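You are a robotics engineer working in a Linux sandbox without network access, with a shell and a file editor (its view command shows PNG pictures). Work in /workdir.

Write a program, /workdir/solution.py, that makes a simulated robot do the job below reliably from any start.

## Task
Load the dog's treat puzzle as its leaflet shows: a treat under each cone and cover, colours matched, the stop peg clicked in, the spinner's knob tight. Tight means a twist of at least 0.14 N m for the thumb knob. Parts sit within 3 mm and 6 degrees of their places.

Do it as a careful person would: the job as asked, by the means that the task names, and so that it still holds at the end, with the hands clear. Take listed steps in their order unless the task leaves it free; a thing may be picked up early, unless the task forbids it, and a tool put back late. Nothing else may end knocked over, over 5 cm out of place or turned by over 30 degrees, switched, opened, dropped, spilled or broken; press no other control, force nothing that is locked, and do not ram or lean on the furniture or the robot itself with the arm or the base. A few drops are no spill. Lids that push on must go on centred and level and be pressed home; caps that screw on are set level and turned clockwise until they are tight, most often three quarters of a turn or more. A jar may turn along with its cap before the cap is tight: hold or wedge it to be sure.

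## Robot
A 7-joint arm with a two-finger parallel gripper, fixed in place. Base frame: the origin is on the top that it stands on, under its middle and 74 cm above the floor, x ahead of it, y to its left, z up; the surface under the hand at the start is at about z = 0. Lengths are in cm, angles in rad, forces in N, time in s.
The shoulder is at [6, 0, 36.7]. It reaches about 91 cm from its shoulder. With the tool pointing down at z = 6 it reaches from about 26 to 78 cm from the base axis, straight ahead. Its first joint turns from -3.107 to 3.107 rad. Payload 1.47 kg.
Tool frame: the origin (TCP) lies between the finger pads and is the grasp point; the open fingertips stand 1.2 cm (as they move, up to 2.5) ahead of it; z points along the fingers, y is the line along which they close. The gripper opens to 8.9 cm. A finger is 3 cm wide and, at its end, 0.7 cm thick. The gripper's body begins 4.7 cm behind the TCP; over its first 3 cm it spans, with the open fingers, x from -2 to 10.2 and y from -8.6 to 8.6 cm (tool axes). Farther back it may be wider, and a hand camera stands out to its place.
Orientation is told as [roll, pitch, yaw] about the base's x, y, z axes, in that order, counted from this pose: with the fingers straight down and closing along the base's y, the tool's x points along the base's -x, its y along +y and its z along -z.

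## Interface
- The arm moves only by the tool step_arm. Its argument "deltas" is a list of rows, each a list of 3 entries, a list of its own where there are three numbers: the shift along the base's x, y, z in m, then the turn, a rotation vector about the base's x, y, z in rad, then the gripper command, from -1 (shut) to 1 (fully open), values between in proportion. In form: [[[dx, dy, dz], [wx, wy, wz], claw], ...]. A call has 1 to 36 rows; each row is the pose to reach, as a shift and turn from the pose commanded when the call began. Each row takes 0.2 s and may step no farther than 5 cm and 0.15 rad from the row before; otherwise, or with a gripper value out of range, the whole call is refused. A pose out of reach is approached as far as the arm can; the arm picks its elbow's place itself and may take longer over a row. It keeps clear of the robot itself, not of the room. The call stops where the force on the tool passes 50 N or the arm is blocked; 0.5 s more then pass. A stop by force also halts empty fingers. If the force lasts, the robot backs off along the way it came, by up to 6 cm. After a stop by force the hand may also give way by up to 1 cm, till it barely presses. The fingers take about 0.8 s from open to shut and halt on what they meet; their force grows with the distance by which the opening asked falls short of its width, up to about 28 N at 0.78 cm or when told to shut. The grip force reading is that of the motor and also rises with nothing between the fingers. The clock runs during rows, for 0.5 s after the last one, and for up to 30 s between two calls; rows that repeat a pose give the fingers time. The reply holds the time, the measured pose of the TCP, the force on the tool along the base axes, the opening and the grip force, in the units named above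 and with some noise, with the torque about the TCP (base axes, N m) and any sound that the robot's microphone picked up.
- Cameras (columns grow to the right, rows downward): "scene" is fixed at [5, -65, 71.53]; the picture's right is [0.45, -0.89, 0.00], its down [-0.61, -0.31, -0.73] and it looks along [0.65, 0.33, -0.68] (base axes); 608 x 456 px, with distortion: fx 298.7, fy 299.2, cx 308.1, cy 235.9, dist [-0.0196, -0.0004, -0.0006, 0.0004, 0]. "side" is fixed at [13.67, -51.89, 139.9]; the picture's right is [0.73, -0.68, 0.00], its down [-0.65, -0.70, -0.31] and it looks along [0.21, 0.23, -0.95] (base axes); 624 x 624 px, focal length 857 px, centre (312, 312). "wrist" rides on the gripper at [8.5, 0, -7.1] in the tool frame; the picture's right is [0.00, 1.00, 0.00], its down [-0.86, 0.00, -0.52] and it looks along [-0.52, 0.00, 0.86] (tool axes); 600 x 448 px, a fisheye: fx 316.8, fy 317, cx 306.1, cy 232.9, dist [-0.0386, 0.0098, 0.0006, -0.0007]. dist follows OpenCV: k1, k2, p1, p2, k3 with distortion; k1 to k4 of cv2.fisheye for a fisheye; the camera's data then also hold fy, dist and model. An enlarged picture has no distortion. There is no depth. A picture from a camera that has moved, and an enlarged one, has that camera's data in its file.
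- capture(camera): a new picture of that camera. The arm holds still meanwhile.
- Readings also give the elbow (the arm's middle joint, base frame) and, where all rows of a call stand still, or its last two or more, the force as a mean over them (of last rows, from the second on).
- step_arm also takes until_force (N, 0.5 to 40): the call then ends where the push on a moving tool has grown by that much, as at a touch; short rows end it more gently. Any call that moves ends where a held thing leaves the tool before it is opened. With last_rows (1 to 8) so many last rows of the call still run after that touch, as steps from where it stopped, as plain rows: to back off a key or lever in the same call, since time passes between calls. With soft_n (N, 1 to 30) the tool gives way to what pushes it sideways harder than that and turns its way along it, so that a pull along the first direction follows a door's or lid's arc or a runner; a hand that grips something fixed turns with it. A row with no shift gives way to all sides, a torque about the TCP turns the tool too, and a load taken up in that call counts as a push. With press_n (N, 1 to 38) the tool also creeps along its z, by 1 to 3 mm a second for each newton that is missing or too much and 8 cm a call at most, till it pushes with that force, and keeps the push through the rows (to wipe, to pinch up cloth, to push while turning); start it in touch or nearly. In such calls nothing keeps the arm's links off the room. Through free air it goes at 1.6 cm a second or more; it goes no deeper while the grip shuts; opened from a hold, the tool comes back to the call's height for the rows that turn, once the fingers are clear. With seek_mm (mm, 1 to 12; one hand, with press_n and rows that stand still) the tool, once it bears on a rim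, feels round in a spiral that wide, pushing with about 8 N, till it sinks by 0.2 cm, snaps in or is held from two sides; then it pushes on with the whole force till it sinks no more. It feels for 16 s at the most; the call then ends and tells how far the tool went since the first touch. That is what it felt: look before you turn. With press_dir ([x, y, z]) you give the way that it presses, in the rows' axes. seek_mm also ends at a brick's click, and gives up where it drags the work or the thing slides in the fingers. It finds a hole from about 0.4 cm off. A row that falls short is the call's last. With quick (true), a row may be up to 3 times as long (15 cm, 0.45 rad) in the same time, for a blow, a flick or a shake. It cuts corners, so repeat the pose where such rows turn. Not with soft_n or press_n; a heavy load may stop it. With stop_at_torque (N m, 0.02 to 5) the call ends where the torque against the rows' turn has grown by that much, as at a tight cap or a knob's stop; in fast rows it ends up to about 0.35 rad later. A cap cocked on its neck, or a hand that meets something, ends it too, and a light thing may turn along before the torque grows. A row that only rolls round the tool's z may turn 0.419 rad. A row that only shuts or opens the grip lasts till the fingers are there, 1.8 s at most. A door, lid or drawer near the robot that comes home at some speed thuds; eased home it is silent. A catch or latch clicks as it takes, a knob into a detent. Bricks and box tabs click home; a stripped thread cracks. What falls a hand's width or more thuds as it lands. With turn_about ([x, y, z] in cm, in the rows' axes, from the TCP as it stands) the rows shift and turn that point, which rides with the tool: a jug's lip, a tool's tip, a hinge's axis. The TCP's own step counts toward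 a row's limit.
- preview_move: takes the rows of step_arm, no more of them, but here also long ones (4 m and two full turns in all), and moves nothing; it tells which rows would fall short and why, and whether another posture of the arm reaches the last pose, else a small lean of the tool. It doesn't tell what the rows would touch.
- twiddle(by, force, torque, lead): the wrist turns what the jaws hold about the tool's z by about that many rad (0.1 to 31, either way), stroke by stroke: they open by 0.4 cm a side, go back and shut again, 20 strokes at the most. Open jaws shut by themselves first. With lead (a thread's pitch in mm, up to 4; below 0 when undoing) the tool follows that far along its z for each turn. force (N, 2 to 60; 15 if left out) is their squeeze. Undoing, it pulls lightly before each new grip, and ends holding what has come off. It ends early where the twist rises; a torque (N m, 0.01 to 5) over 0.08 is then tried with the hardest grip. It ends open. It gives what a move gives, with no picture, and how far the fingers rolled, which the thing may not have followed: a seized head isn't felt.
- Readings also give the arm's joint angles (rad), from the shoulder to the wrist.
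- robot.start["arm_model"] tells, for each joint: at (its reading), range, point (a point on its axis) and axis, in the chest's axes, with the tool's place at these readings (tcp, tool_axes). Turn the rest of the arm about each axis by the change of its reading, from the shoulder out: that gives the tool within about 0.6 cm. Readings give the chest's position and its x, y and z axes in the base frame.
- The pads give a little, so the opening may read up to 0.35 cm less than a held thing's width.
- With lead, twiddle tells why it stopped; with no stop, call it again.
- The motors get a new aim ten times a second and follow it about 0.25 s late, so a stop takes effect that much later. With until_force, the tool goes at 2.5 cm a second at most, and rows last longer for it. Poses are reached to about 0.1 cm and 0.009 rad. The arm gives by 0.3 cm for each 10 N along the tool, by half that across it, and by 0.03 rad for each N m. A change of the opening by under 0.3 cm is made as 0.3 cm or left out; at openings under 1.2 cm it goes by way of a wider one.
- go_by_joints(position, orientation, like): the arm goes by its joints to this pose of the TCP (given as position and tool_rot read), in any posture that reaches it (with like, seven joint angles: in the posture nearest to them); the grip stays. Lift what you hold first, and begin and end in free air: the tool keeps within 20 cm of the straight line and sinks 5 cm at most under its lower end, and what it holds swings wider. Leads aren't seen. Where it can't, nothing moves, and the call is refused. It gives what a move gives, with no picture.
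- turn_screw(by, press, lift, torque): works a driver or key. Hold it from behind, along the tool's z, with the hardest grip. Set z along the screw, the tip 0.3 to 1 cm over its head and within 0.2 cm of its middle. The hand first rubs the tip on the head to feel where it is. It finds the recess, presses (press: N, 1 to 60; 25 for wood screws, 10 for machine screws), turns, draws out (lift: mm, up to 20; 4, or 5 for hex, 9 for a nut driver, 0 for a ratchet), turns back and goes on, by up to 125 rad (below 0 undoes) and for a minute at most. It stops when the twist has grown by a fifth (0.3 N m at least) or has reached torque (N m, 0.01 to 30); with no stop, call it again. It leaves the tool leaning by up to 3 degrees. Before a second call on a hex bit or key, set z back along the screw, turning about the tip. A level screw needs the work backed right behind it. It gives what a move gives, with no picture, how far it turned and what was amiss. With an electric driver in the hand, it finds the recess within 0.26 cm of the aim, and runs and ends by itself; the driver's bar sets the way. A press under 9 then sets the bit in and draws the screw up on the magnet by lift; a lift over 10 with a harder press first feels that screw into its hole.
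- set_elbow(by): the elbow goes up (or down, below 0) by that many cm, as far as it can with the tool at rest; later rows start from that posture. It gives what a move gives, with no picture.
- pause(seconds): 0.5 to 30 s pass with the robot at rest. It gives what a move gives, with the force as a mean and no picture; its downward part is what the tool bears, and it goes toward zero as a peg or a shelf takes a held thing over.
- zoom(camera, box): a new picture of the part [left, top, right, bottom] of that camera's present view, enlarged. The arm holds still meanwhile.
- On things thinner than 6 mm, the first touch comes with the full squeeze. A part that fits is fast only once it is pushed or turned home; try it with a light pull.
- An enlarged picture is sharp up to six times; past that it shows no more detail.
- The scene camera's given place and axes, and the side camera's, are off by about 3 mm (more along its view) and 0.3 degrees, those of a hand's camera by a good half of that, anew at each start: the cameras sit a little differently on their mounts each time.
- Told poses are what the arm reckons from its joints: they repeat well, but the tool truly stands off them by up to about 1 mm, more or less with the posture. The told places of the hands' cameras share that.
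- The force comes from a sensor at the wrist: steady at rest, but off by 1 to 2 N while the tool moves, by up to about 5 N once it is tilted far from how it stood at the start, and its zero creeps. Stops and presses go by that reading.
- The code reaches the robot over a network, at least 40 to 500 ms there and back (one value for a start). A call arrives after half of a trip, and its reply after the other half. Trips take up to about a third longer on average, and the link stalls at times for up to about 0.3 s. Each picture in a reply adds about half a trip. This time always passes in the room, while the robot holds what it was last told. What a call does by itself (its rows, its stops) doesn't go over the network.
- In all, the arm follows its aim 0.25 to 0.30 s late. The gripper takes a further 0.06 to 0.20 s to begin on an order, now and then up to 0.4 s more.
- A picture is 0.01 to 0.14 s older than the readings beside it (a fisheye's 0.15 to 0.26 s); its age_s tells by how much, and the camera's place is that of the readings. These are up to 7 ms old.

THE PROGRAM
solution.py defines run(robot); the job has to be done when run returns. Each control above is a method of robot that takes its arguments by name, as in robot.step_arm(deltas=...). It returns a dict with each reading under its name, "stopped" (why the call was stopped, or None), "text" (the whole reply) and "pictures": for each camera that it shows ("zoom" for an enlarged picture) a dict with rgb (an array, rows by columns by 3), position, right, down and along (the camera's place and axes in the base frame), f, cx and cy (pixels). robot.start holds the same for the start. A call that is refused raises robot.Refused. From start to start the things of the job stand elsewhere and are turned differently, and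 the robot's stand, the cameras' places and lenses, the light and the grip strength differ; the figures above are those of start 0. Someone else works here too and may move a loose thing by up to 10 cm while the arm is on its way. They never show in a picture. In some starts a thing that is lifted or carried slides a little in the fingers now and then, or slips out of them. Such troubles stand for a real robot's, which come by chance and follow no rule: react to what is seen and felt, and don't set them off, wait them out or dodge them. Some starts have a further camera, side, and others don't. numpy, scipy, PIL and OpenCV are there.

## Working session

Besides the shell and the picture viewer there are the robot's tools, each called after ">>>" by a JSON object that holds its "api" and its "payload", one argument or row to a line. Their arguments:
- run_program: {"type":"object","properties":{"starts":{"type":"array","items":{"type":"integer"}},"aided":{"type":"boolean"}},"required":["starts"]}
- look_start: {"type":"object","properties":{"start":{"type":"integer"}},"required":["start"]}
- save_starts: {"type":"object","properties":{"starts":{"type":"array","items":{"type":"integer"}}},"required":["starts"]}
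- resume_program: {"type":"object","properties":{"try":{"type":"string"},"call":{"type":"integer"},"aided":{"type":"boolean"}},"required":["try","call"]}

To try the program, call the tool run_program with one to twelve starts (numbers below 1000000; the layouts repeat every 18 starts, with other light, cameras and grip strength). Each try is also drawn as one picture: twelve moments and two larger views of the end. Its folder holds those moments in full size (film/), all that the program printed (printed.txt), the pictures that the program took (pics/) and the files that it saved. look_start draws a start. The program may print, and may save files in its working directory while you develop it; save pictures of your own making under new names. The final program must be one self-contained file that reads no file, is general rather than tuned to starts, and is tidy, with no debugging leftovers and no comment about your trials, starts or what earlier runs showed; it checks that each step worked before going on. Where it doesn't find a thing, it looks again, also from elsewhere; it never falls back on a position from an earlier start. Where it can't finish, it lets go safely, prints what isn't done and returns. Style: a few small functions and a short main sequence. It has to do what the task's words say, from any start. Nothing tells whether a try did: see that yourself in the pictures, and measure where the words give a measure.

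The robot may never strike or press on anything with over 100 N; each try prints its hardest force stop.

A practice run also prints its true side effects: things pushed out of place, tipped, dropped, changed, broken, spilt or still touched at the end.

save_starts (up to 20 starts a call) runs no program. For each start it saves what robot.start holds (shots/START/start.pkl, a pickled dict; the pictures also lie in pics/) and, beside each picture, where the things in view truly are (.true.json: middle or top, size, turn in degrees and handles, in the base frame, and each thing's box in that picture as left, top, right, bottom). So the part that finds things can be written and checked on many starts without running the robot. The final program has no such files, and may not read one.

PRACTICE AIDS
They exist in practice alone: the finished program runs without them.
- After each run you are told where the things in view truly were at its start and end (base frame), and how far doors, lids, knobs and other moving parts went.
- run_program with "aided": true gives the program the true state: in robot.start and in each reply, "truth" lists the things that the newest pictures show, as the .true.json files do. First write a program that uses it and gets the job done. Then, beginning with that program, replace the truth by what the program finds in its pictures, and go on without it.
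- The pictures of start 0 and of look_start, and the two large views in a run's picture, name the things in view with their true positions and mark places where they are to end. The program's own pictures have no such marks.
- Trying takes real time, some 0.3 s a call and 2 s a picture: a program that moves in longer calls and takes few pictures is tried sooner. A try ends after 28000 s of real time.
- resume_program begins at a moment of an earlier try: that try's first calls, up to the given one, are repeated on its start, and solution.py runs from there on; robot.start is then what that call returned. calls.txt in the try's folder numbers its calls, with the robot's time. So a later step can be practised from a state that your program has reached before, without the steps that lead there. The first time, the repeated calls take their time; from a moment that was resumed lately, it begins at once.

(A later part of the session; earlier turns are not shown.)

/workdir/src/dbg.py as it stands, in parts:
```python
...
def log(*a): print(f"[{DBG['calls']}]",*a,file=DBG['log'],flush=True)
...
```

```bash
cd /workdir; ls runs | tail -12; for d in runs/046_*; do echo "== $d"; grep -E "!!!|MISSING|False|left the|TROUBLE|unflip|ODD|leant|limit|blocked|inspect|ASIDE|POKE|SHOVE|BAD|robot's body|force passed|stopped" $d/log.txt | cut -c1-230 | head -30; done
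```

```text
044_start17
044_start9
045_start13
046_start18
046_start19
046_start20
046_start21
046_start22
046_start23
046_start24
046_start25
046_start26
== runs/046_start18
[7] ODD joints: leeway 0.47 step 0.18 rows 24 took 7.1 r 29 from [-1.01  0.48  0.56  1.68 -0.45  0.55  0.28] expected [-0.53 -1.02  0.53  2.8   0.59  1.09 -0.49] got [-0.27 -0.94  0.33  2.83  0.36  0.98 -0.29]
[68]   > stopped in row 24: touch F [-0.4, 0.5, 0.1] M [-0.08, -0.04, 0.0] gap 0.0
[115]   > stopped in row 11: touch F [-0.5, 0.5, 0.3] M [-0.05, -0.01, 0.02] gap 2.2
[138] grip: green cover False gap 3.68 f 0.0 r66 psi -0.0 lean -0 t=326.1
[147] inspect: green cover at [ 63.17 -33.86] (n319 s0.80 e0.079)(n366 s0.91 e0.042)(n366 s0.91 e0.042) known [ 55.9  -39.81   1.68] q2.0 tilt 0 err [-0.2  -0.21 -0.02] yaw 0.5 truth [([56.1, -39.6, 1.7], 0)]
[158]   > stopped in row 12: touch F [-0.7, 0.5, 0.5] M [-0.1, -0.04, -0.01] gap 2.2
[183]   > stopped in row 10: touch F [-0.4, 0.8, -0.2] M [-0.09, -0.03, -0.02] gap 2.67
[214]   > stopped in row 14: touch F [-0.5, 0.3, -0.3] M [-0.04, 0.02, 0.0] gap 2.73
[234]   > stopped in row 10: touch F [-0.3, 0.3, -0.3] M [-0.04, 0.01, 0.01] gap 2.75
[258]   > stopped in row 10: touch F [-0.4, 0.1, -0.1] M [0.0, 0.02, -0.02] gap 2.75
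[286]   > stopped in row 20: touch F [1.2, 1.7, -0.2] M [-0.04, -0.01, -0.07] gap 2.99
[307]   > stopped in row 11: touch F [0.0, 0.2, 0.5] M [0.01, 0.03, -0.01] gap 3.19
[309] put_aside: ASIDE [ 0.15 35.21  8.26 -1.81 -0.39  0.  ]
[320]   > stopped in row 9: touch F [-0.3, 0.2, 0.3] M [0.01, -0.03, 0.0] gap 3.19
[330]   > fingers rolled: 2.304 | strokes: 3 | stopped: the twist at the wrist rose to the torque asked for F [-0.1, 0.1, 0.1] M [-0.02, -0.02, -0.02] gap 4.73
[339] regroup: unflip for [-0.57 40.39 13.99  1.68 -0.52  0.  ]  q [-0.82 -0.06  0.18  2.08  0.5   1.36 -2.12]
== runs/046_start19
[8] regroup: unflip for [-0.59 23.03 32.31 -0.89 -0.52  0.  ]  q [-0.68 -0.37 -0.3   2.43 -0.73  0.96  1.53]
[39]   > stopped in row 28: touch F [-0.6, -0.1, 0.8] M [0.04, -0.08, 0.01] gap 0.0
[99]   > stopped in row 30: touch F [-0.3, 0.4, 0.5] M [-0.03, -0.03, 0.01] gap 0.0
[130]   > stopped in row 11: touch F [-0.3, -0.1, -0.1] M [-0.03, -0.02, 0.02] gap 2.19
[156]   > stopped in row 11: touch F [-0.5, -0.3, -0.3] M [0.0, -0.01, 0.0] gap 2.19
[180]   > stopped in row 10: touch F [0.2, 0.1, 0.2] M [-0.01, -0.01, 0.0] gap 2.67
[216]   > stopped in row 14: touch F [-0.5, 0.2, 0.3] M [-0.03, -0.04, 0.01] gap 2.75
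[234]   > stopped in row 14: touch F [-0.4, 0.8, 0.1] M [-0.03, -0.05, 0.01] gap 2.73
[253]   > stopped in row 9: touch F [-0.3, 0.2, 0.2] M [-0.02, -0.03, 0.01] gap 2.75
[281]   > stopped in row 26: touch F [-0.5, 0.5, 0.2] M [-0.06, -0.05, 0.01] gap 3.08
[302]   > stopped in row 10: touch F [-0.3, 0.0, 0.1] M [-0.03, -0.07, 0.02] gap 3.27
[304] put_aside: ASIDE [-1.62 61.74  8.43  0.01 -0.26 -0.  ]
[315]   > stopped in row 9: touch F [-0.3, 0.1, -0.2] M [0.02, -0.05, 0.01] gap 3.27
[327]   > fingers rolled: 2.321 | strokes: 3 | stopped: the twist at the wrist rose to the torque asked for F [0.1, -0.5, -0.2] M [0.06, 0.01, 0.02] gap 4.91
== runs/046_start20
[52]   > stopped in row 31: touch F [-0.2, 0.3, 0.8] M [-0.01, -0.03, -0.01] gap 0.0
[116]   > stopped in row 11: touch F [0.2, 0.3, 0.5] M [0.0, 0.05, -0.01] gap 2.2
[142]   > stopped in row 10: touch F [0.2, 0.0, 0.7] M [-0.02, 0.05, 0.0] gap 2.2
[167]   > stopped in row 9: touch F [-0.1, 0.3, 0.4] M [-0.06, 0.06, 0.0] gap 2.67
[200]   > stopped in row 13: touch F [-0.1, 0.2, 0.3] M [0.04, 0.03, 0.0] gap 2.73
[221]   > stopped in row 11: touch F [0.0, -0.3, 0.2] M [0.02, 0.03, 0.0] gap 2.75
[247]   > stopped in row 10: touch F [-0.3, -0.1, 0.0] M [0.01, 0.07, 0.0] gap 2.75
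[275]   > stopped in row 26: touch F [0.1, -0.3, 0.5] M [0.02, 0.06, 0.02] gap 3.05
[295]   > stopped in row 11: touch F [0.6, 0.2, 0.5] M [-0.03, 0.09, 0.01] gap 3.25
[297] put_aside: ASIDE [ 1.28 39.43  8.4   1.82 -0.26  0.  ]
[308]   > stopped in row 9: touch F [0.1, 0.3, 0.3] M [-0.08, 0.08, 0.0] gap 3.27
[319]   > fingers rolled: 2.339 | strokes: 3 | stopped: the twist at the wrist rose to the torque asked for F [0.4, 0.1, 0.4] M [-0.02, 0.08, 0.0] gap 4.8
[326] ODD joints: leeway 0.69 step 0.32 rows 24 took 7.4 r 35 from [-0.62  0.7   0.96  2.21 -0.33  0.26 -0.85] expected [ 2.26  1.17 -1.4   2.48  0.88  0.95  1.33] got [ 0.11  0.18  0.61  2.49 -0.8   0.9   2.57]
== runs/046_start21
[58]   > stopped in row 27: touch F [0.0, -0.5, 0.7] M [0.07, 0.0, 0.0] gap 0.0
[73] grip: treat False gap 4.0 f 0.1 r20 psi 0.1 lean -15 t=156.2
[81] inspect: treat at [25.46 -4.37] (n199 s0.93 e0.049)(n210 s0.99 e0.028)(n210 s0.99 e0.028) known [ 29.95 -19.02   0.8 ] q1.1 tilt 0 err [0.05 0.08 0.  ] ; [ 27.74 -11.04   0.8 ] q1.0 tilt 0 err [-0.06 -0.04 -0.  ] ; [34.46 -7.
[139]   > stopped in row 10: touch F [0.1, -0.7, 0.3] M [0.1, -0.01, -0.01] gap 2.21
[165]   > stopped in row 11: touch F [-0.2, -0.5, 0.5] M [0.06, -0.04, 0.0] gap 2.21
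[187]   > stopped in row 14: the held thing left the tool F [0.0, -0.6, 0.1] M [0.09, 0.0, -0.01] gap 1.69
[187] !!! Trouble: the stop peg slipped out of the fingers.
[194]   > stopped in row 17: touch F [-0.3, -0.6, 0.9] M [0.11, -0.03, 0.0] gap 0.0
[231]   > stopped in row 14: touch F [-0.8, -0.5, 0.6] M [0.05, -0.06, 0.0] gap 2.76
[249]   > stopped in row 9: the held thing left the tool F [-0.1, -0.7, -0.1] M [0.11, 0.01, -0.01] gap 1.79
[249] !!! Trouble: the blue cone slipped out of the fingers.
[251] measure: blue cone MISSING (n100 s0.79 e0.076)(n0 s0.00 e0.300) err [7.16 0.97 0.02]
[253] measure: blue cone MISSING (n100 s0.81 e0.085)(n0 s0.00 e0.300) err [7.18 0.86 0.02]
[256] measure: blue cone MISSING (n101 s0.81 e0.072)(n0 s0.00 e0.300) err [7.21 1.04 0.02]
[264] inspect: blue cone at [49.96  6.62] (n243 s0.53 e0.156)(n221 s0.48 e0.163)(n225 s0.49 e0.162) known [55.75 11.49  1.85] q2.0 tilt 104 err [ 0.05 -0.11 -0.05] TILT 104 truth [([55.7, 11.6, 1.9], 104)]
[268] regroup: unflip for [ 0.23 50.1   9.89 -0.17 -0.41  0.  ]  q [ 0.27 -0.52 -0.53  2.52 -0.54  0.74  0.59]
[276] ODD joints: leeway 0.16 step 0.17 rows 29 took 6.5 r 30 from [ 0.44  0.58 -0.18  2.38 -0.02 -0.21  0.28] expected [-1.27  1.26 -0.24  2.1  -1.84 -1.46 -0.27] got [-1.42  1.24 -0.11  2.09 -1.94 -1.33 -0.22]
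[278]   > stopped in row 8: touch F [0.7, -0.9, 0.5] M [0.04, -0.01, 0.21] gap 2.73
[280] put_aside: ASIDE [-0.69 30.36  9.86  1.24 -1.3  -0.02]
[283] regroup: unflip for [-0.13 49.41 11.3  -1.26 -0.52  0.  ]  q [ 0.37 -0.24 -0.41  2.27 -0.68  1.19  1.86]
[303] inspect: blue cone at [ 29.9 -19.1] (n156 s0.34 e0.208)(n242 s0.69 e0.097)(n243 s0.69 e0.097) known [ 26.52 -21.41   2.6 ] q2.0 tilt 0 err [ 0.02 -0.11  0.  ] truth [([26.5, -21.3, 2.6], 0)]
[314]   > stopped in row 15: touch F [0.4, 0.0, 0.2] M [0.04, 0.0, 0.01] gap 2.73
[347]   > stopped in row 14: touch F [0.2, -0.4, 0.1] M [0.01, 0.03, 0.0] gap 2.76
[367]   > stopped in row 26: touch F [0.1, -0.2, 0.2] M [0.04, 0.07, 0.02] gap 3.07
[385]   > stopped in row 11: touch F [-0.1, 0.1, 0.3] M [0.01, 0.08, -0.01] gap 3.28
[387] put_aside: ASIDE [ 0.27 38.57  8.39 -1.82 -0.39  0.  ]
[398]   > stopped in row 6: touch F [-0.2, -0.3, -0.4] M [0.03, -0.01, 0.01] gap 3.2
[408]   > fingers rolled: 2.304 | strokes: 3 | stopped: the twist at the wrist rose to the torque asked for F [0.1, -0.4, -0.6] M [0.05, 0.0, -0.01] gap 4.81
[410] !!! Trouble: the thumb knob did not get tight.
[421]   > stopped in row 4: touch F [-0.1, -0.1, -0.3] M [0.1, -0.06, 0.01] gap 3.28
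== runs/046_start22
[41]   > stopped in row 28: touch F [0.0, 0.0, 0.9] M [0.0, 0.0, 0.01] gap 0.0
[63] confirm: seen [-0.48 -0.2 ] RESULT treat [-0.61 -0.09 -0.  ] yaw -0 tilt 0 t=160.3 BAD
[69]   > stopped in row 26: touch F [0.0, -0.1, 0.7] M [0.04, 0.01, 0.0] gap 0.0
[75] confirm: seen [-0.24 -0.1 ] RESULT treat [-0.33 -0.05 -0.  ] yaw -0 tilt 0 t=193.9 BAD
[81]   > stopped in row 29: touch F [-0.2, -0.1, 0.9] M [0.03, 0.02, 0.0] gap 0.0
[145]   > stopped in row 10: touch F [0.6, 0.4, 0.5] M [-0.04, 0.08, -0.03] gap 2.21
[171]   > stopped in row 11: touch F [-0.3, 0.1, 0.8] M [0.03, -0.02, -0.02] gap 2.21
[195]   > stopped in row 11: touch F [-0.4, -0.3, 1.4] M [0.04, 0.03, 0.0] gap 2.63
[224]   > stopped in row 13: touch F [0.1, 0.1, 0.3] M [-0.01, 0.0, 0.0] gap 2.72
[243]   > stopped in row 15: touch F [-0.4, -0.1, 0.4] M [0.02, -0.01, 0.0] gap 2.72
[263]   > stopped in row 14: touch F [-0.2, 0.0, 0.6] M [0.03, -0.03, -0.01] gap 2.77
[279]   > stopped in row 10: the held thing left the tool F [1.0, 0.2, 0.0] M [-0.02, 0.13, -0.06] gap 1.99
[289] inspect: spinner at [ 79.73 -29.08] (n138 s0.30 e0.210)(n430 s0.96 e0.038)(n430 s0.96 e0.038) known [ 79.62 -29.41   0.8 ] q2.0 tilt 0 err [ 0.12 -0.01 -0.  ] yaw 0.4 truth [([79.5, -29.4, 0.8], 0)]
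[300]   > stopped in row 26: touch F [0.5, 0.2, 0.6] M [-0.05, 0.06, -0.04] gap 3.08
[320]   > stopped in row 9: touch F [-0.4, 0.6, 0.5] M [-0.01, 0.0, -0.01] gap 3.28
[330]   > fingers rolled: 2.321 | strokes: 3 | stopped: the twist at the wrist rose to the torque asked for F [-0.1, 0.2, 0.4] M [-0.03, 0.0, -0.01] gap 4.84
== runs/046_start23
[35]   > stopped in row 30: touch F [-0.1, 0.2, 0.3] M [-0.03, -0.02, 0.0] gap 0.0
[100] confirm: seen [0.03 0.17] RESULT treat [-0.01  0.33  0.  ] yaw 0 tilt 0 t=205.3 BAD
[112]   > stopped in row 11: touch F [0.0, 0.3, 0.0] M [-0.04, 0.01, 0.02] gap 2.21
[138]   > stopped in row 10: touch F [0.1, 0.1, 0.2] M [0.01, -0.01, 0.0] gap 2.21
[162]   > stopped in row 8: touch F [0.0, 0.4, 0.4] M [-0.02, -0.03, 0.01] gap 2.69
[168]   > stopped in row 8: touch F [0.0, 0.0, 0.5] M [0.0, -0.01, 0.01] gap 2.69
[174]   > stopped in row 8: touch F [0.3, 0.4, 0.0] M [-0.07, 0.02, 0.01] gap 2.69
[180]   > stopped in row 8: touch F [0.2, 0.3, 0.2] M [-0.02, 0.01, 0.0] gap 2.69
[188]   > stopped in row 8: touch F [0.2, 0.1, 0.5] M [-0.01, -0.01, 0.01] gap 2.69
[194]   > stopped in row 9: touch F [0.1, 0.1, -0.1] M [0.0, 0.0, 0.01] gap 2.69
[227]   > stopped in row 10: touch F [-0.3, 0.7, -0.2] M [-0.03, 0.05, 0.0] gap 2.76
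[253]   > stopped in row 14: touch F [0.3, 0.0, 0.0] M [-0.02, -0.03, 0.04] gap 2.76
[272]   > stopped in row 10: touch F [0.1, 0.1, -0.7] M [-0.01, 0.07, -0.03] gap 2.76
[295]   > stopped in row 15: touch F [0.2, 0.7, 0.2] M [-0.03, 0.02, 0.01] gap 3.07
[323]   > stopped in row 9: touch F [0.3, 0.2, -0.2] M [0.03, 0.04, 0.01] gap 3.29
[339]   > fingers rolled: 2.356 | strokes: 3 | stopped: the twist at the wrist rose to the torque asked for F [0.4, 0.0, -0.1] M [0.02, 0.05, 0.0] gap 4.85
[346] regroup: unflip for [ 0.48 50.15 13.99  1.26 -0.52  0.  ]  q [-0.18 -0.23  0.27  2.28  0.65  1.16 -1.83]
[351] regroup: unflip for [ 0.6  43.55 13.99 -1.68 -0.52  0.  ]  q [ 0.69 -0.06 -0.06  2.09 -0.5   1.35  2.11]
== runs/046_start24
[27] grip: treat False gap 3.99 f 0.0 r26 psi -0.1 lean -0 t=64.3
[35] inspect: treat at [ 27.33 -14.29] (n183 s0.86 e0.061)(n216 s1.00 e0.023)(n216 s1.00 e0.022) known [37.93  6.4   0.8 ] q1.0 tilt 0 err [0.03 0.2  0.  ] ; [24.76  1.66  0.8 ] q1.0 tilt 0 err [0.06 0.26 0.  ] ; [30.68 -7.75  0.8
[39] regroup: unflip for [-0.94 25.93 10.14 -0.11  0.    0.  ]  q [-0.59 -0.19  0.32  2.17  0.07  1.15  0.05]
[75]   > stopped in row 30: touch F [0.0, -0.3, 0.1] M [0.05, 0.02, 0.0] gap 0.0
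[118]   > stopped in row 32: touch F [-0.4, -0.1, 0.9] M [0.01, -0.01, 0.01] gap 0.0
[150]   > stopped in row 11: touch F [-0.1, -0.8, 0.6] M [0.15, 0.02, 0.05] gap 2.2
[176]   > stopped in row 11: touch F [-0.1, -0.6, 0.6] M [0.07, 0.03, 0.02] gap 2.2
[200]   > stopped in row 9: touch F [0.1, -0.4, 0.4] M [0.04, 0.06, 0.02] gap 2.69
[234]   > stopped in row 14: touch F [-0.2, -0.1, -0.1] M [-0.01, -0.02, 0.02] gap 2.76
[255]   > stopped in row 14: touch F [0.3, 0.1, 0.3] M [-0.02, 0.01, 0.01] gap 2.76
[274]   > stopped in row 15: touch F [-0.1, 0.2, -0.2] M [-0.04, 0.03, 0.01] gap 2.76
[301]   > stopped in row 26: touch F [-0.4, -0.6, 0.5] M [0.1, -0.03, 0.08] gap 3.08
[323]   > stopped in row 9: touch F [-0.1, 1.4, -0.2] M [-0.22, 0.01, 0.04] gap 3.15
[325] put_aside: ASIDE [ 0.31 39.42  8.51  1.82 -0.52  0.  ]
[336]   > stopped in row 10: touch F [-0.2, 0.3, 0.0] M [-0.1, 0.01, 0.01] gap 3.29
[348]   > fingers rolled: 2.304 | strokes: 3 | stopped: the twist at the wrist rose to the torque asked for F [0.0, 0.3, -0.5] M [-0.06, 0.01, 0.01] gap 4.93
== runs/046_start25
[36]   > stopped in row 30: touch F [0.0, -0.1, 0.8] M [0.04, 0.02, 0.01] gap 0.0
[116]   > stopped in row 11: touch F [0.3, -0.2, 0.2] M [-0.02, 0.04, 0.0] gap 2.2
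[142]   > stopped in row 11: touch F [0.3, 0.4, 0.0] M [-0.02, 0.02, 0.0] gap 2.2
[167]   > stopped in row 11: touch F [0.3, 0.5, 0.4] M [0.02, 0.04, -0.01] gap 2.62
[196]   > stopped in row 15: touch F [0.4, 0.3, -0.2] M [-0.03, 0.05, 0.01] gap 2.77
[217]   > stopped in row 13: touch F [0.6, -0.7, -1.1] M [-0.16, 0.0, -0.01] gap 2.77
[237]   > stopped in row 14: touch F [0.2, 0.1, -0.1] M [-0.06, 0.03, -0.01] gap 2.77
[256]   > stopped in row 26: touch F [0.1, 0.6, 0.2] M [-0.11, 0.0, -0.01] gap 3.08
[275]   > stopped in row 10: touch F [0.5, 0.5, -0.1] M [-0.09, 0.06, -0.01] gap 3.27
[277] put_aside: ASIDE [ 0.4  36.1   8.46 -1.81 -0.39 -0.  ]
[288]   > stopped in row 9: touch F [-0.1, 0.6, -0.1] M [-0.03, 0.02, 0.0] gap 3.23
[299]   > fingers rolled: 2.321 | strokes: 3 | stopped: the twist at the wrist rose to the torque asked for F [0.0, 0.6, -0.3] M [-0.06, 0.03, -0.01] gap 4.79
[310] regroup: unflip for [-0.65 48.48 12.72  1.27 -0.52  0.  ]  q [-1.24 -0.25  0.52  2.27  0.7   1.2  -1.88]
== runs/046_start26
[83]   > stopped in row 32: touch F [-0.6, 0.1, 0.7] M [0.01, -0.04, 0.02] gap 0.0
[104] confirm: seen [-0.12  0.24] RESULT treat [-0.22  0.21 -0.  ] yaw 0 tilt 0 t=234.2 BAD
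[109]   > stopped in row 32: touch F [-0.4, 0.0, 0.5] M [0.01, -0.05, 0.0] gap 0.0
[126]   > stopped in row 11: touch F [-0.5, -0.3, 0.1] M [0.1, -0.08, 0.07] gap 2.18
[152]   > stopped in row 10: touch F [0.0, 0.1, -0.1] M [-0.01, -0.02, 0.0] gap 2.18
[177]   > stopped in row 9: touch F [-0.4, -0.1, 0.1] M [0.01, -0.06, 0.01] gap 2.65
[185]   > stopped in row 8: touch F [-0.3, 0.2, 0.1] M [-0.06, -0.07, 0.0] gap 2.65
[193]   > stopped in row 7: touch F [-0.3, 0.1, 0.4] M [0.03, -0.04, 0.0] gap 2.65
[203]   > stopped in row 8: touch F [-0.3, -0.3, 0.0] M [-0.02, -0.01, 0.0] gap 2.65
[226] !!! Trouble: the stop peg has not clicked in.
[234]   > stopped in row 9: touch F [-0.3, 0.4, 0.3] M [-0.04, -0.02, 0.0] gap 0.0
[245]   > heard: snap | stopped in row 4: the force on the tool passed its limit at 50 N (the readings are from after the stop) F [-1.9, 1.1, 3.1] M [0.04, 0.05, -0.01] gap 0.0
[251] regroup: unflip for [-0.37 42.22 11.3   1.68 -0.52  0.  ]  q [-0.6  -0.06 -0.04  2.08  0.5   1.35 -2.1 ]
[276]   > stopped in row 14: touch F [0.1, 0.2, 0.4] M [-0.06, 0.04, 0.01] gap 2.77
[300]   > stopped in row 12: touch F [0.3, 0.7, -0.1] M [-0.09, 0.03, 0.0] gap 2.73
[319]   > stopped in row 14: touch F [0.1, 0.3, 0.3] M [-0.07, -0.01, 0.01] gap 2.77
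[348]   > stopped in row 26: touch F [-0.8, -0.5, 0.0] M [0.11, -0.08, 0.12] gap 3.0
[365]   > stopped in row 11: touch F [-0.7, -0.1, 0.7] M [-0.05, -0.09, -0.02] gap 3.24
[367] put_aside: ASIDE [ 0.21 43.67  8.46  1.21 -0.26  0.  ]
[378]   > stopped in row 9: touch F [-0.8, 0.5, 0.2] M [-0.03, -0.06, 0.0] gap 3.28
[387]   > fingers rolled: 2.321 | strokes: 3 | stopped: the twist at the wrist rose to the torque asked for F [-0.2, 0.4, 0.1] M [-0.06, -0.04, 0.0] gap 4.88
```

```bash
cd /workdir; cat tools/lg.sh; bash tools/lg.sh 046_start21 186 215 | cut -c1-200; echo ......; bash tools/lg.sh 046_start21 392 440 | cut -c1-200
```

```text
#!/bin/bash
# lg.sh RUN_startS [from [to]] : full log between calls
awk -v a=${2:-0} -v b=${3:-9999} '{ if (match($0,/^\[[0-9-]+\]/)) n=substr($0,2,RLENGTH-2)+0; if (n>=a && n<=b) print }' /workdir/runs/*$1/log.txt | grep -v "> stopped in row .*: touch" | cut -c1-200
[187]   > stopped in row 14: the held thing left the tool F [0.0, -0.6, 0.1] M [0.09, 0.0, -0.01] gap 1.69
[187] !!! Trouble: the stop peg slipped out of the fingers.
[189] check_board: True (n545 s0.93 e0.048) err [ 0.05 -0.13] 0.7
[189] measure: stop peg  (n56 s1.00 e0.033) err [ 0.01 -0.11 -0.28] TILT 2
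[194] touch: 0.34 F [0.  0.  0.6] psi -0.3 lean -0
[195] push: 6 at [ 52.43 -24.66   7.45] F [-0.4, -1.0, 3.4]
[196] push: 9 at [ 52.48 -24.62   7.44] F [-1.5, 0.1, 7.1]
[197] push: 12 at [ 52.56 -24.57   7.38] F [-2.5, 1.4, 10.8]
[198]   > heard: snap F [-1.2, 2.2, 10.6] M [0.28, 0.03, 0.0] gap 0.0
[198] push: 15 at [ 52.47 -24.66   7.23] F [-1.2, 2.2, 10.6]
[199] push: 2 at [ 52.45 -24.66   7.24] F [1.7, 0.9, 4.8]
[200] push: 1 at [ 52.21 -24.72   7.24] F [1.5, 0.1, 2.7]
[203] check_board: True (n140 s0.76 e0.052) err [ 0.03 -0.07] 0.4
[203] measure: stop peg  (n43 s1.00 e0.045) err [ 0.03  0.03 -0.08] TILT 2
[203] confirm: seen [-0.08  0.04] RESULT stop peg [0.03 0.   0.08] yaw -0 tilt 2 t=406.0
[206] check_board: True (n483 s1.00 e0.025) err [ 0.05 -0.01] 0.5
[206] measure: treat  (n52 s1.00 e0.038) err [ 0.1  -0.03 -0.  ]
[206] confirm: seen [0.1  0.05] RESULT treat [ 0.04 -0.04 -0.  ] yaw 0 tilt 0 t=414.6
[209] check_board: True (n402 s0.88 e0.042) err [ 0.05 -0.05] 0.8
[209] measure: treat  (n52 s1.00 e0.025) err [ 0.09 -0.06  0.  ]
[209] confirm: seen [ 0.04 -0.01] RESULT treat [-0.09 -0.06 -0.  ] yaw 0 tilt 0 t=423.7
[212] check_board: True (n246 s1.00 e0.031) err [0.07 0.  ] 0.6
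[212] measure: treat  (n52 s1.00 e0.030) err [ 0.1  -0.13 -0.  ]
[212] confirm: seen [0.03 0.02] RESULT treat [-0.15 -0.03 -0.  ] yaw -0 tilt 0 t=431.9
[215] check_board: True (n313 s0.87 e0.047) err [0.02 0.04] 0.6
[215] measure: yellow cover  (n20 s1.00 e0.019) err [ 0.   -0.03 -0.  ] yaw 0.9
[215] confirm: seen [0.07 0.  ] RESULT yellow cover [ 0.1  -0.05  0.01] yaw 1 tilt 0 t=439.9
......
[393] grip: thumb knob True gap 3.25 f 24.9 r38 psi 0.0 lean -0 t=766.2
[396] check_board: True (n97 s0.86 e0.045) err [ 0.06 -0.14] 0.6
[398] lower: 1.40 (tool z 8.3)
[399] push: 6 at [ 62.17 -18.96   9.46] F [-1.0, 0.0, -1.0]
[400] push: 6 at [ 62.17 -18.96   9.45] F [-2.6, 0.9, 3.5]
[401] push: 6 at [ 62.16 -18.96   9.45] F [-2.1, -0.1, 4.4]
[402] push: 6 at [ 62.16 -18.96   9.45] F [-0.9, 0.5, 3.7]
[403] push: 6 at [ 62.16 -18.96   9.45] F [-1.6, 0.9, 5.7]
[404] push: 6 at [ 62.15 -18.96   9.45] F [-0.2, -0.1, 4.5]
[405] push: 2 at [ 62.15 -18.96   9.45] F [0.8, -0.7, 2.6]
[405] insert: IN at [-0.07  0.01  1.17]
[406]   > fingers rolled: 19.024 | strokes: 7 F [-0.1, -0.1, -0.5] M [0.02, -0.03, 0.0] gap 4.81
[407]   > fingers rolled: 15.708 | strokes: 6 F [0.1, -0.2, -0.8] M [0.03, 0.0, 0.0] gap 4.81
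[408]   > fingers rolled: 2.304 | strokes: 3 | stopped: the twist at the wrist rose to the torque asked for F [0.1, -0.4, -0.6] M [0.05, 0.0, -0.01] gap 4.81
[410] !!! Trouble: the thumb knob did not get tight.
[413] check_board: True (n109 s1.00 e0.021) err [ 0.04 -0.13] 0.7
[413] measure: thumb knob  (n65 s0.98 e0.039) err [ 0.04 -0.08  0.  ]
[416] measure: thumb knob  (n73 s0.92 e0.049) err [ 0.02 -0.16  0.  ]
[419] grip: thumb knob True gap 3.28 f 26.2 r59 psi 0.1 lean -0 t=960.4
[421] lower: 0.00 (tool z 8.2)
[422] push: 6 at [ 62.13 -18.94   8.23] F [-2.2, 0.5, 3.5]
[423] push: 6 at [ 62.13 -18.94   8.23] F [-2.1, 1.2, 4.9]
[424] push: 6 at [ 62.12 -18.94   8.23] F [-1.5, 0.5, 6.0]
[425] push: 6 at [ 62.12 -18.94   8.23] F [-1.7, 0.5, 6.0]
[426] push: 6 at [ 62.11 -18.94   8.23] F [2.6, -0.3, 2.5]
[427] push: 6 at [ 62.12 -18.94   8.23] F [-1.4, 1.5, 7.3]
[428] push: 6 at [ 62.12 -18.94   8.23] F [-0.3, 1.0, 5.2]
[429] push: 2 at [ 62.11 -18.94   8.23] F [2.6, -0.4, 2.5]
[429] insert: IN at [-0.06 -0.05  0.  ]
[430]   > fingers rolled: 0.017 | strokes: 2 | stopped: the twist at the wrist rose to the torque asked for F [0.0, -0.3, -0.6] M [0.06, -0.02, 0.0] gap 4.84
[434] check_board: True (n100 s0.95 e0.030) err [ 0.04 -0.1 ] 0.7
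[434] measure: thumb knob  (n66 s1.00 e0.030) err [ 0.06 -0.08 -0.  ]
[434] confirm: seen [-0.    0.01] RESULT thumb knob [-0.06  0.09 -0.  ] yaw 0 tilt 0 t=992.5
[437] check_board: True (n139 s0.73 e0.061) err [0.07 0.01] 0.4
[437] measure: yellow cover  (n19 s1.00 e0.022) err [ 0.11 -0.06 -0.  ] yaw -0.8
[437] confirm: seen [0.13 0.  ] RESULT yellow cover [ 0.1  -0.05  0.01] yaw 1 tilt 0 t=1000.0
[440] check_board: True (n343 s0.94 e0.043) err [ 0.08 -0.  ] 0.6
[440] measure: green cover  (n39 s1.00 e0.020) err [ 0.1  -0.01 -0.  ] yaw -0.6
[440] confirm: seen [-0.01  0.  ] RESULT green cover [ 0.03 -0.05  0.01] yaw 1 tilt 0 t=1008.9
```

```bash
cd /workdir; bash tools/lg.sh 046_start26 168 256 | cut -c1-170; grep -i "hardest" runs/046_start26/* 2>/dev/null | tail -3
```

```text
[169] measure: stop peg  (n75 s0.95 e0.050) err [ 0.06 -0.19 -0.  ]
[172] grip: stop peg True gap 2.65 f 23.5 r68 psi -0.1 lean -0 t=385.6
[175] check_board: True (n283 s0.92 e0.051) err [-0.04 -0.14] 0.2
[177] lower: 1.20 (tool z 5.7)
[178] push: 6 at [ 49.45 -25.8    6.92] F [-2.0, 0.8, 4.2]
[179] push: 6 at [ 49.45 -25.8    6.92] F [-1.8, 0.4, 5.6]
[180] push: 6 at [ 49.45 -25.8    6.92] F [-1.8, 0.5, 5.7]
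[181] push: 6 at [ 49.43 -25.8    6.93] F [0.1, 0.4, 4.7]
[182] push: 2 at [ 49.34 -25.75   6.91] F [0.4, -0.5, 2.5]
[185] lower: 1.21 (tool z 5.7)
[186] push: 6 at [ 49.58 -25.79   6.94] F [-2.4, 1.2, 4.6]
[187] push: 6 at [ 49.57 -25.78   6.94] F [-1.4, 0.6, 6.0]
[188] push: 6 at [ 49.57 -25.78   6.94] F [-1.9, 0.8, 5.8]
[189] push: 6 at [ 49.55 -25.77   6.93] F [-0.3, -0.4, 4.8]
[190] push: 2 at [ 49.41 -25.65   6.74] F [1.6, 1.6, 0.1]
[193] lower: 1.17 (tool z 5.7)
[194] push: 6 at [ 49.24 -25.79   6.9 ] F [-1.5, 0.5, 4.8]
[195] push: 6 at [ 49.24 -25.79   6.9 ] F [-1.5, 0.6, 4.9]
[196] push: 6 at [ 49.24 -25.78   6.9 ] F [-1.5, 0.5, 6.1]
[197] push: 6 at [ 49.23 -25.79   6.9 ] F [-0.7, 1.3, 6.0]
[198] push: 6 at [ 49.19 -25.77   6.91] F [0.4, -0.4, 3.0]
[199] push: 6 at [ 49.21 -25.77   6.9 ] F [-1.1, 0.4, 6.0]
[200] push: 2 at [ 49.2  -25.78   6.9 ] F [0.4, 1.1, 3.6]
[203] lower: 0.99 (tool z 5.7)
[204] push: 6 at [ 49.47 -25.64   6.64] F [-1.4, 0.8, 3.5]
[205] push: 6 at [ 49.46 -25.63   6.64] F [-0.5, 0.1, 3.5]
[206] push: 6 at [ 49.46 -25.63   6.61] F [-0.8, 0.3, 5.3]
[207] push: 2 at [ 49.45 -25.62   6.63] F [1.7, -1.0, 2.4]
[207] insert: IN at [0.1  0.16 0.9 ]
[208] push: 6 at [ 49.47 -25.63   6.55] F [-1.1, 0.1, 6.2]
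[209] push: 9 at [ 49.47 -25.63   6.55] F [-0.3, -0.3, 6.7]
[210] push: 12 at [ 49.46 -25.63   6.49] F [-0.9, 1.1, 9.8]
[211] push: 15 at [ 49.47 -25.63   6.29] F [-1.2, 0.3, 9.3]
[212] push: 18 at [ 49.46 -25.61   6.24] F [-2.5, 2.1, 16.1]
[213] push: 21 at [ 49.46 -25.6    6.21] F [-1.9, 2.0, 18.1]
[214] push: 24 at [ 49.49 -25.61   6.19] F [-4.4, 2.0, 22.4]
[215] push: 27 at [ 49.47 -25.6    6.17] F [-2.4, 1.8, 22.6]
[216] push: 30 at [ 49.46 -25.58   6.07] F [-2.9, 2.2, 27.3]
[217] push: 33 at [ 49.46 -25.57   5.95] F [-2.1, 1.8, 28.2]
[218] push: 36 at [ 49.47 -25.54   5.77] F [-1.6, 1.4, 29.3]
[219] push: 22 at [ 49.47 -25.54   5.76] F [1.6, -0.4, 21.5]
[220] push: 14 at [ 49.45 -25.53   5.76] F [4.6, -1.7, 14.3]
[221] push: 7 at [ 49.46 -25.54   5.77] F [4.7, -1.7, 9.4]
[222] push: 2 at [ 49.46 -25.54   5.78] F [5.2, -2.8, 4.3]
[223] push: 1 at [ 49.49 -25.55   5.8 ] F [2.7, -1.5, 4.1]
[224] push: 1 at [ 49.49 -25.57   5.88] F [2.9, -1.6, 1.0]
[226] !!! Trouble: the stop peg has not clicked in.
[229] check_board: True (n158 s0.95 e0.044) err [ 0.1  -0.02] 0.0
[229] measure: stop peg  (n56 s1.00 e0.018) err [ 0.14  0.03 -0.48] TILT 4
[234] touch: 0.54 F [0.1 0.2 0.6] psi -0.3 lean -0
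[235] push: 6 at [ 49.64 -25.64   7.64] F [-0.9, 1.1, 4.0]
[236] push: 9 at [ 49.63 -25.64   7.64] F [-0.5, 0.3, 6.8]
[237] push: 12 at [ 49.63 -25.64   7.64] F [-1.5, 2.3, 11.0]
[238] push: 15 at [ 49.63 -25.64   7.63] F [-0.7, 1.9, 12.1]
[239] push: 18 at [ 49.64 -25.65   7.62] F [-2.7, 2.5, 16.4]
[240] push: 21 at [ 49.64 -25.65   7.6 ] F [-2.8, 3.0, 19.5]
[241] push: 24 at [ 49.63 -25.65   7.56] F [-3.1, 3.2, 22.8]
[242] push: 27 at [ 49.63 -25.64   7.54] F [-2.6, 2.9, 24.1]
[243] push: 30 at [ 49.63 -25.64   7.51] F [-4.4, 3.6, 28.1]
[244] push: 33 at [ 49.61 -25.65   7.46] F [-4.4, 3.7, 29.9]
[245]   > heard: snap | stopped in row 4: the force on the tool passed its limit at 50 N (the readings are from after the stop) F [-1.9, 1.1, 3.1] M [0.04, 0.05, -0.01] g
[245] push: 36 at [ 49.45 -25.71   7.11] F [-1.9, 1.1, 3.1]
[248] check_board: True (n181 s0.97 e0.045) err [ 0.08 -0.13] 0.1
[248] measure: stop peg  (n54 s1.00 e0.037) err [ 0.04 -0.05  0.02]
[248] confirm: seen [-0.02  0.01] RESULT stop peg [ 0.07 -0.   -0.02] yaw 0 tilt 0 t=525.9
[249]   > out of reach, approached as far as the arm can: row 1 F [0.3, -0.1, -0.6] M [0.02, 0.04, -0.02] gap 0.0
[251] regroup: unflip for [-0.37 42.22 11.3   1.68 -0.52  0.  ]  q [-0.6  -0.06 -0.04  2.08  0.5   1.35 -2.1 ]
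[253] check_board: True (n483 s1.00 e0.025) err [-0.04 -0.22] 0.1
[253] measure: treat  (n45 s1.00 e0.027) err [ 0.05 -0.28  0.  ]
[253] confirm: seen [ 0.01 -0.02] RESULT treat [-0.09 -0.05 -0.  ] yaw -0 tilt 0 t=539.1
[256] check_board: True (n384 s0.92 e0.041) err [ 0.03 -0.01] 0.4
[256] measure: treat  (n45 s1.00 e0.034) err [0.03 0.01 0.  ]
[256] confirm: seen [-0.05 -0.09] RESULT treat [-0.09 -0.13 -0.  ] yaw 0 tilt 0 t=549.9
runs/046_start26/solution.py:    extra=[l.split(';')[0] for l in reply['text'].split('\n') if l.split(':')[0] not in ('time','position','tool_rot','contact_force','moment','finger_gap','grasp_force','joint angles','elbow','chest position','chest axes','mean force','stops so far',"joints allow a turn about the tool's z of") and not l.startswith(('stops so far','hardest press')) and not reply.get('pictures')]
```

```bash
cd /workdir; cat > tools/odd.sh <<'EOF'
#!/bin/bash
# odd.sh RUN : only unusual lines
for d in /workdir/runs/$1*; do echo "== $(basename $d) $(tail -1 $d/log.txt)"; grep -E "!!!|MISSING|: .*False|left the|unflip|ODD|leant|limit|blocked|inspect|POKE|SHOVE|BAD|robot's body|out of reach|INJECT|thud" $d/log.txt | sed -E 's/ M \[.*//; s/\(n[0-9]+ s[0-9.]+ e[0-9.]+\)//g; s/ +/ /g' | cut -c1-${W:-130} | head -${N:-25}; done
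EOF
chmod +x tools/odd.sh
```

```text
(no output)
```

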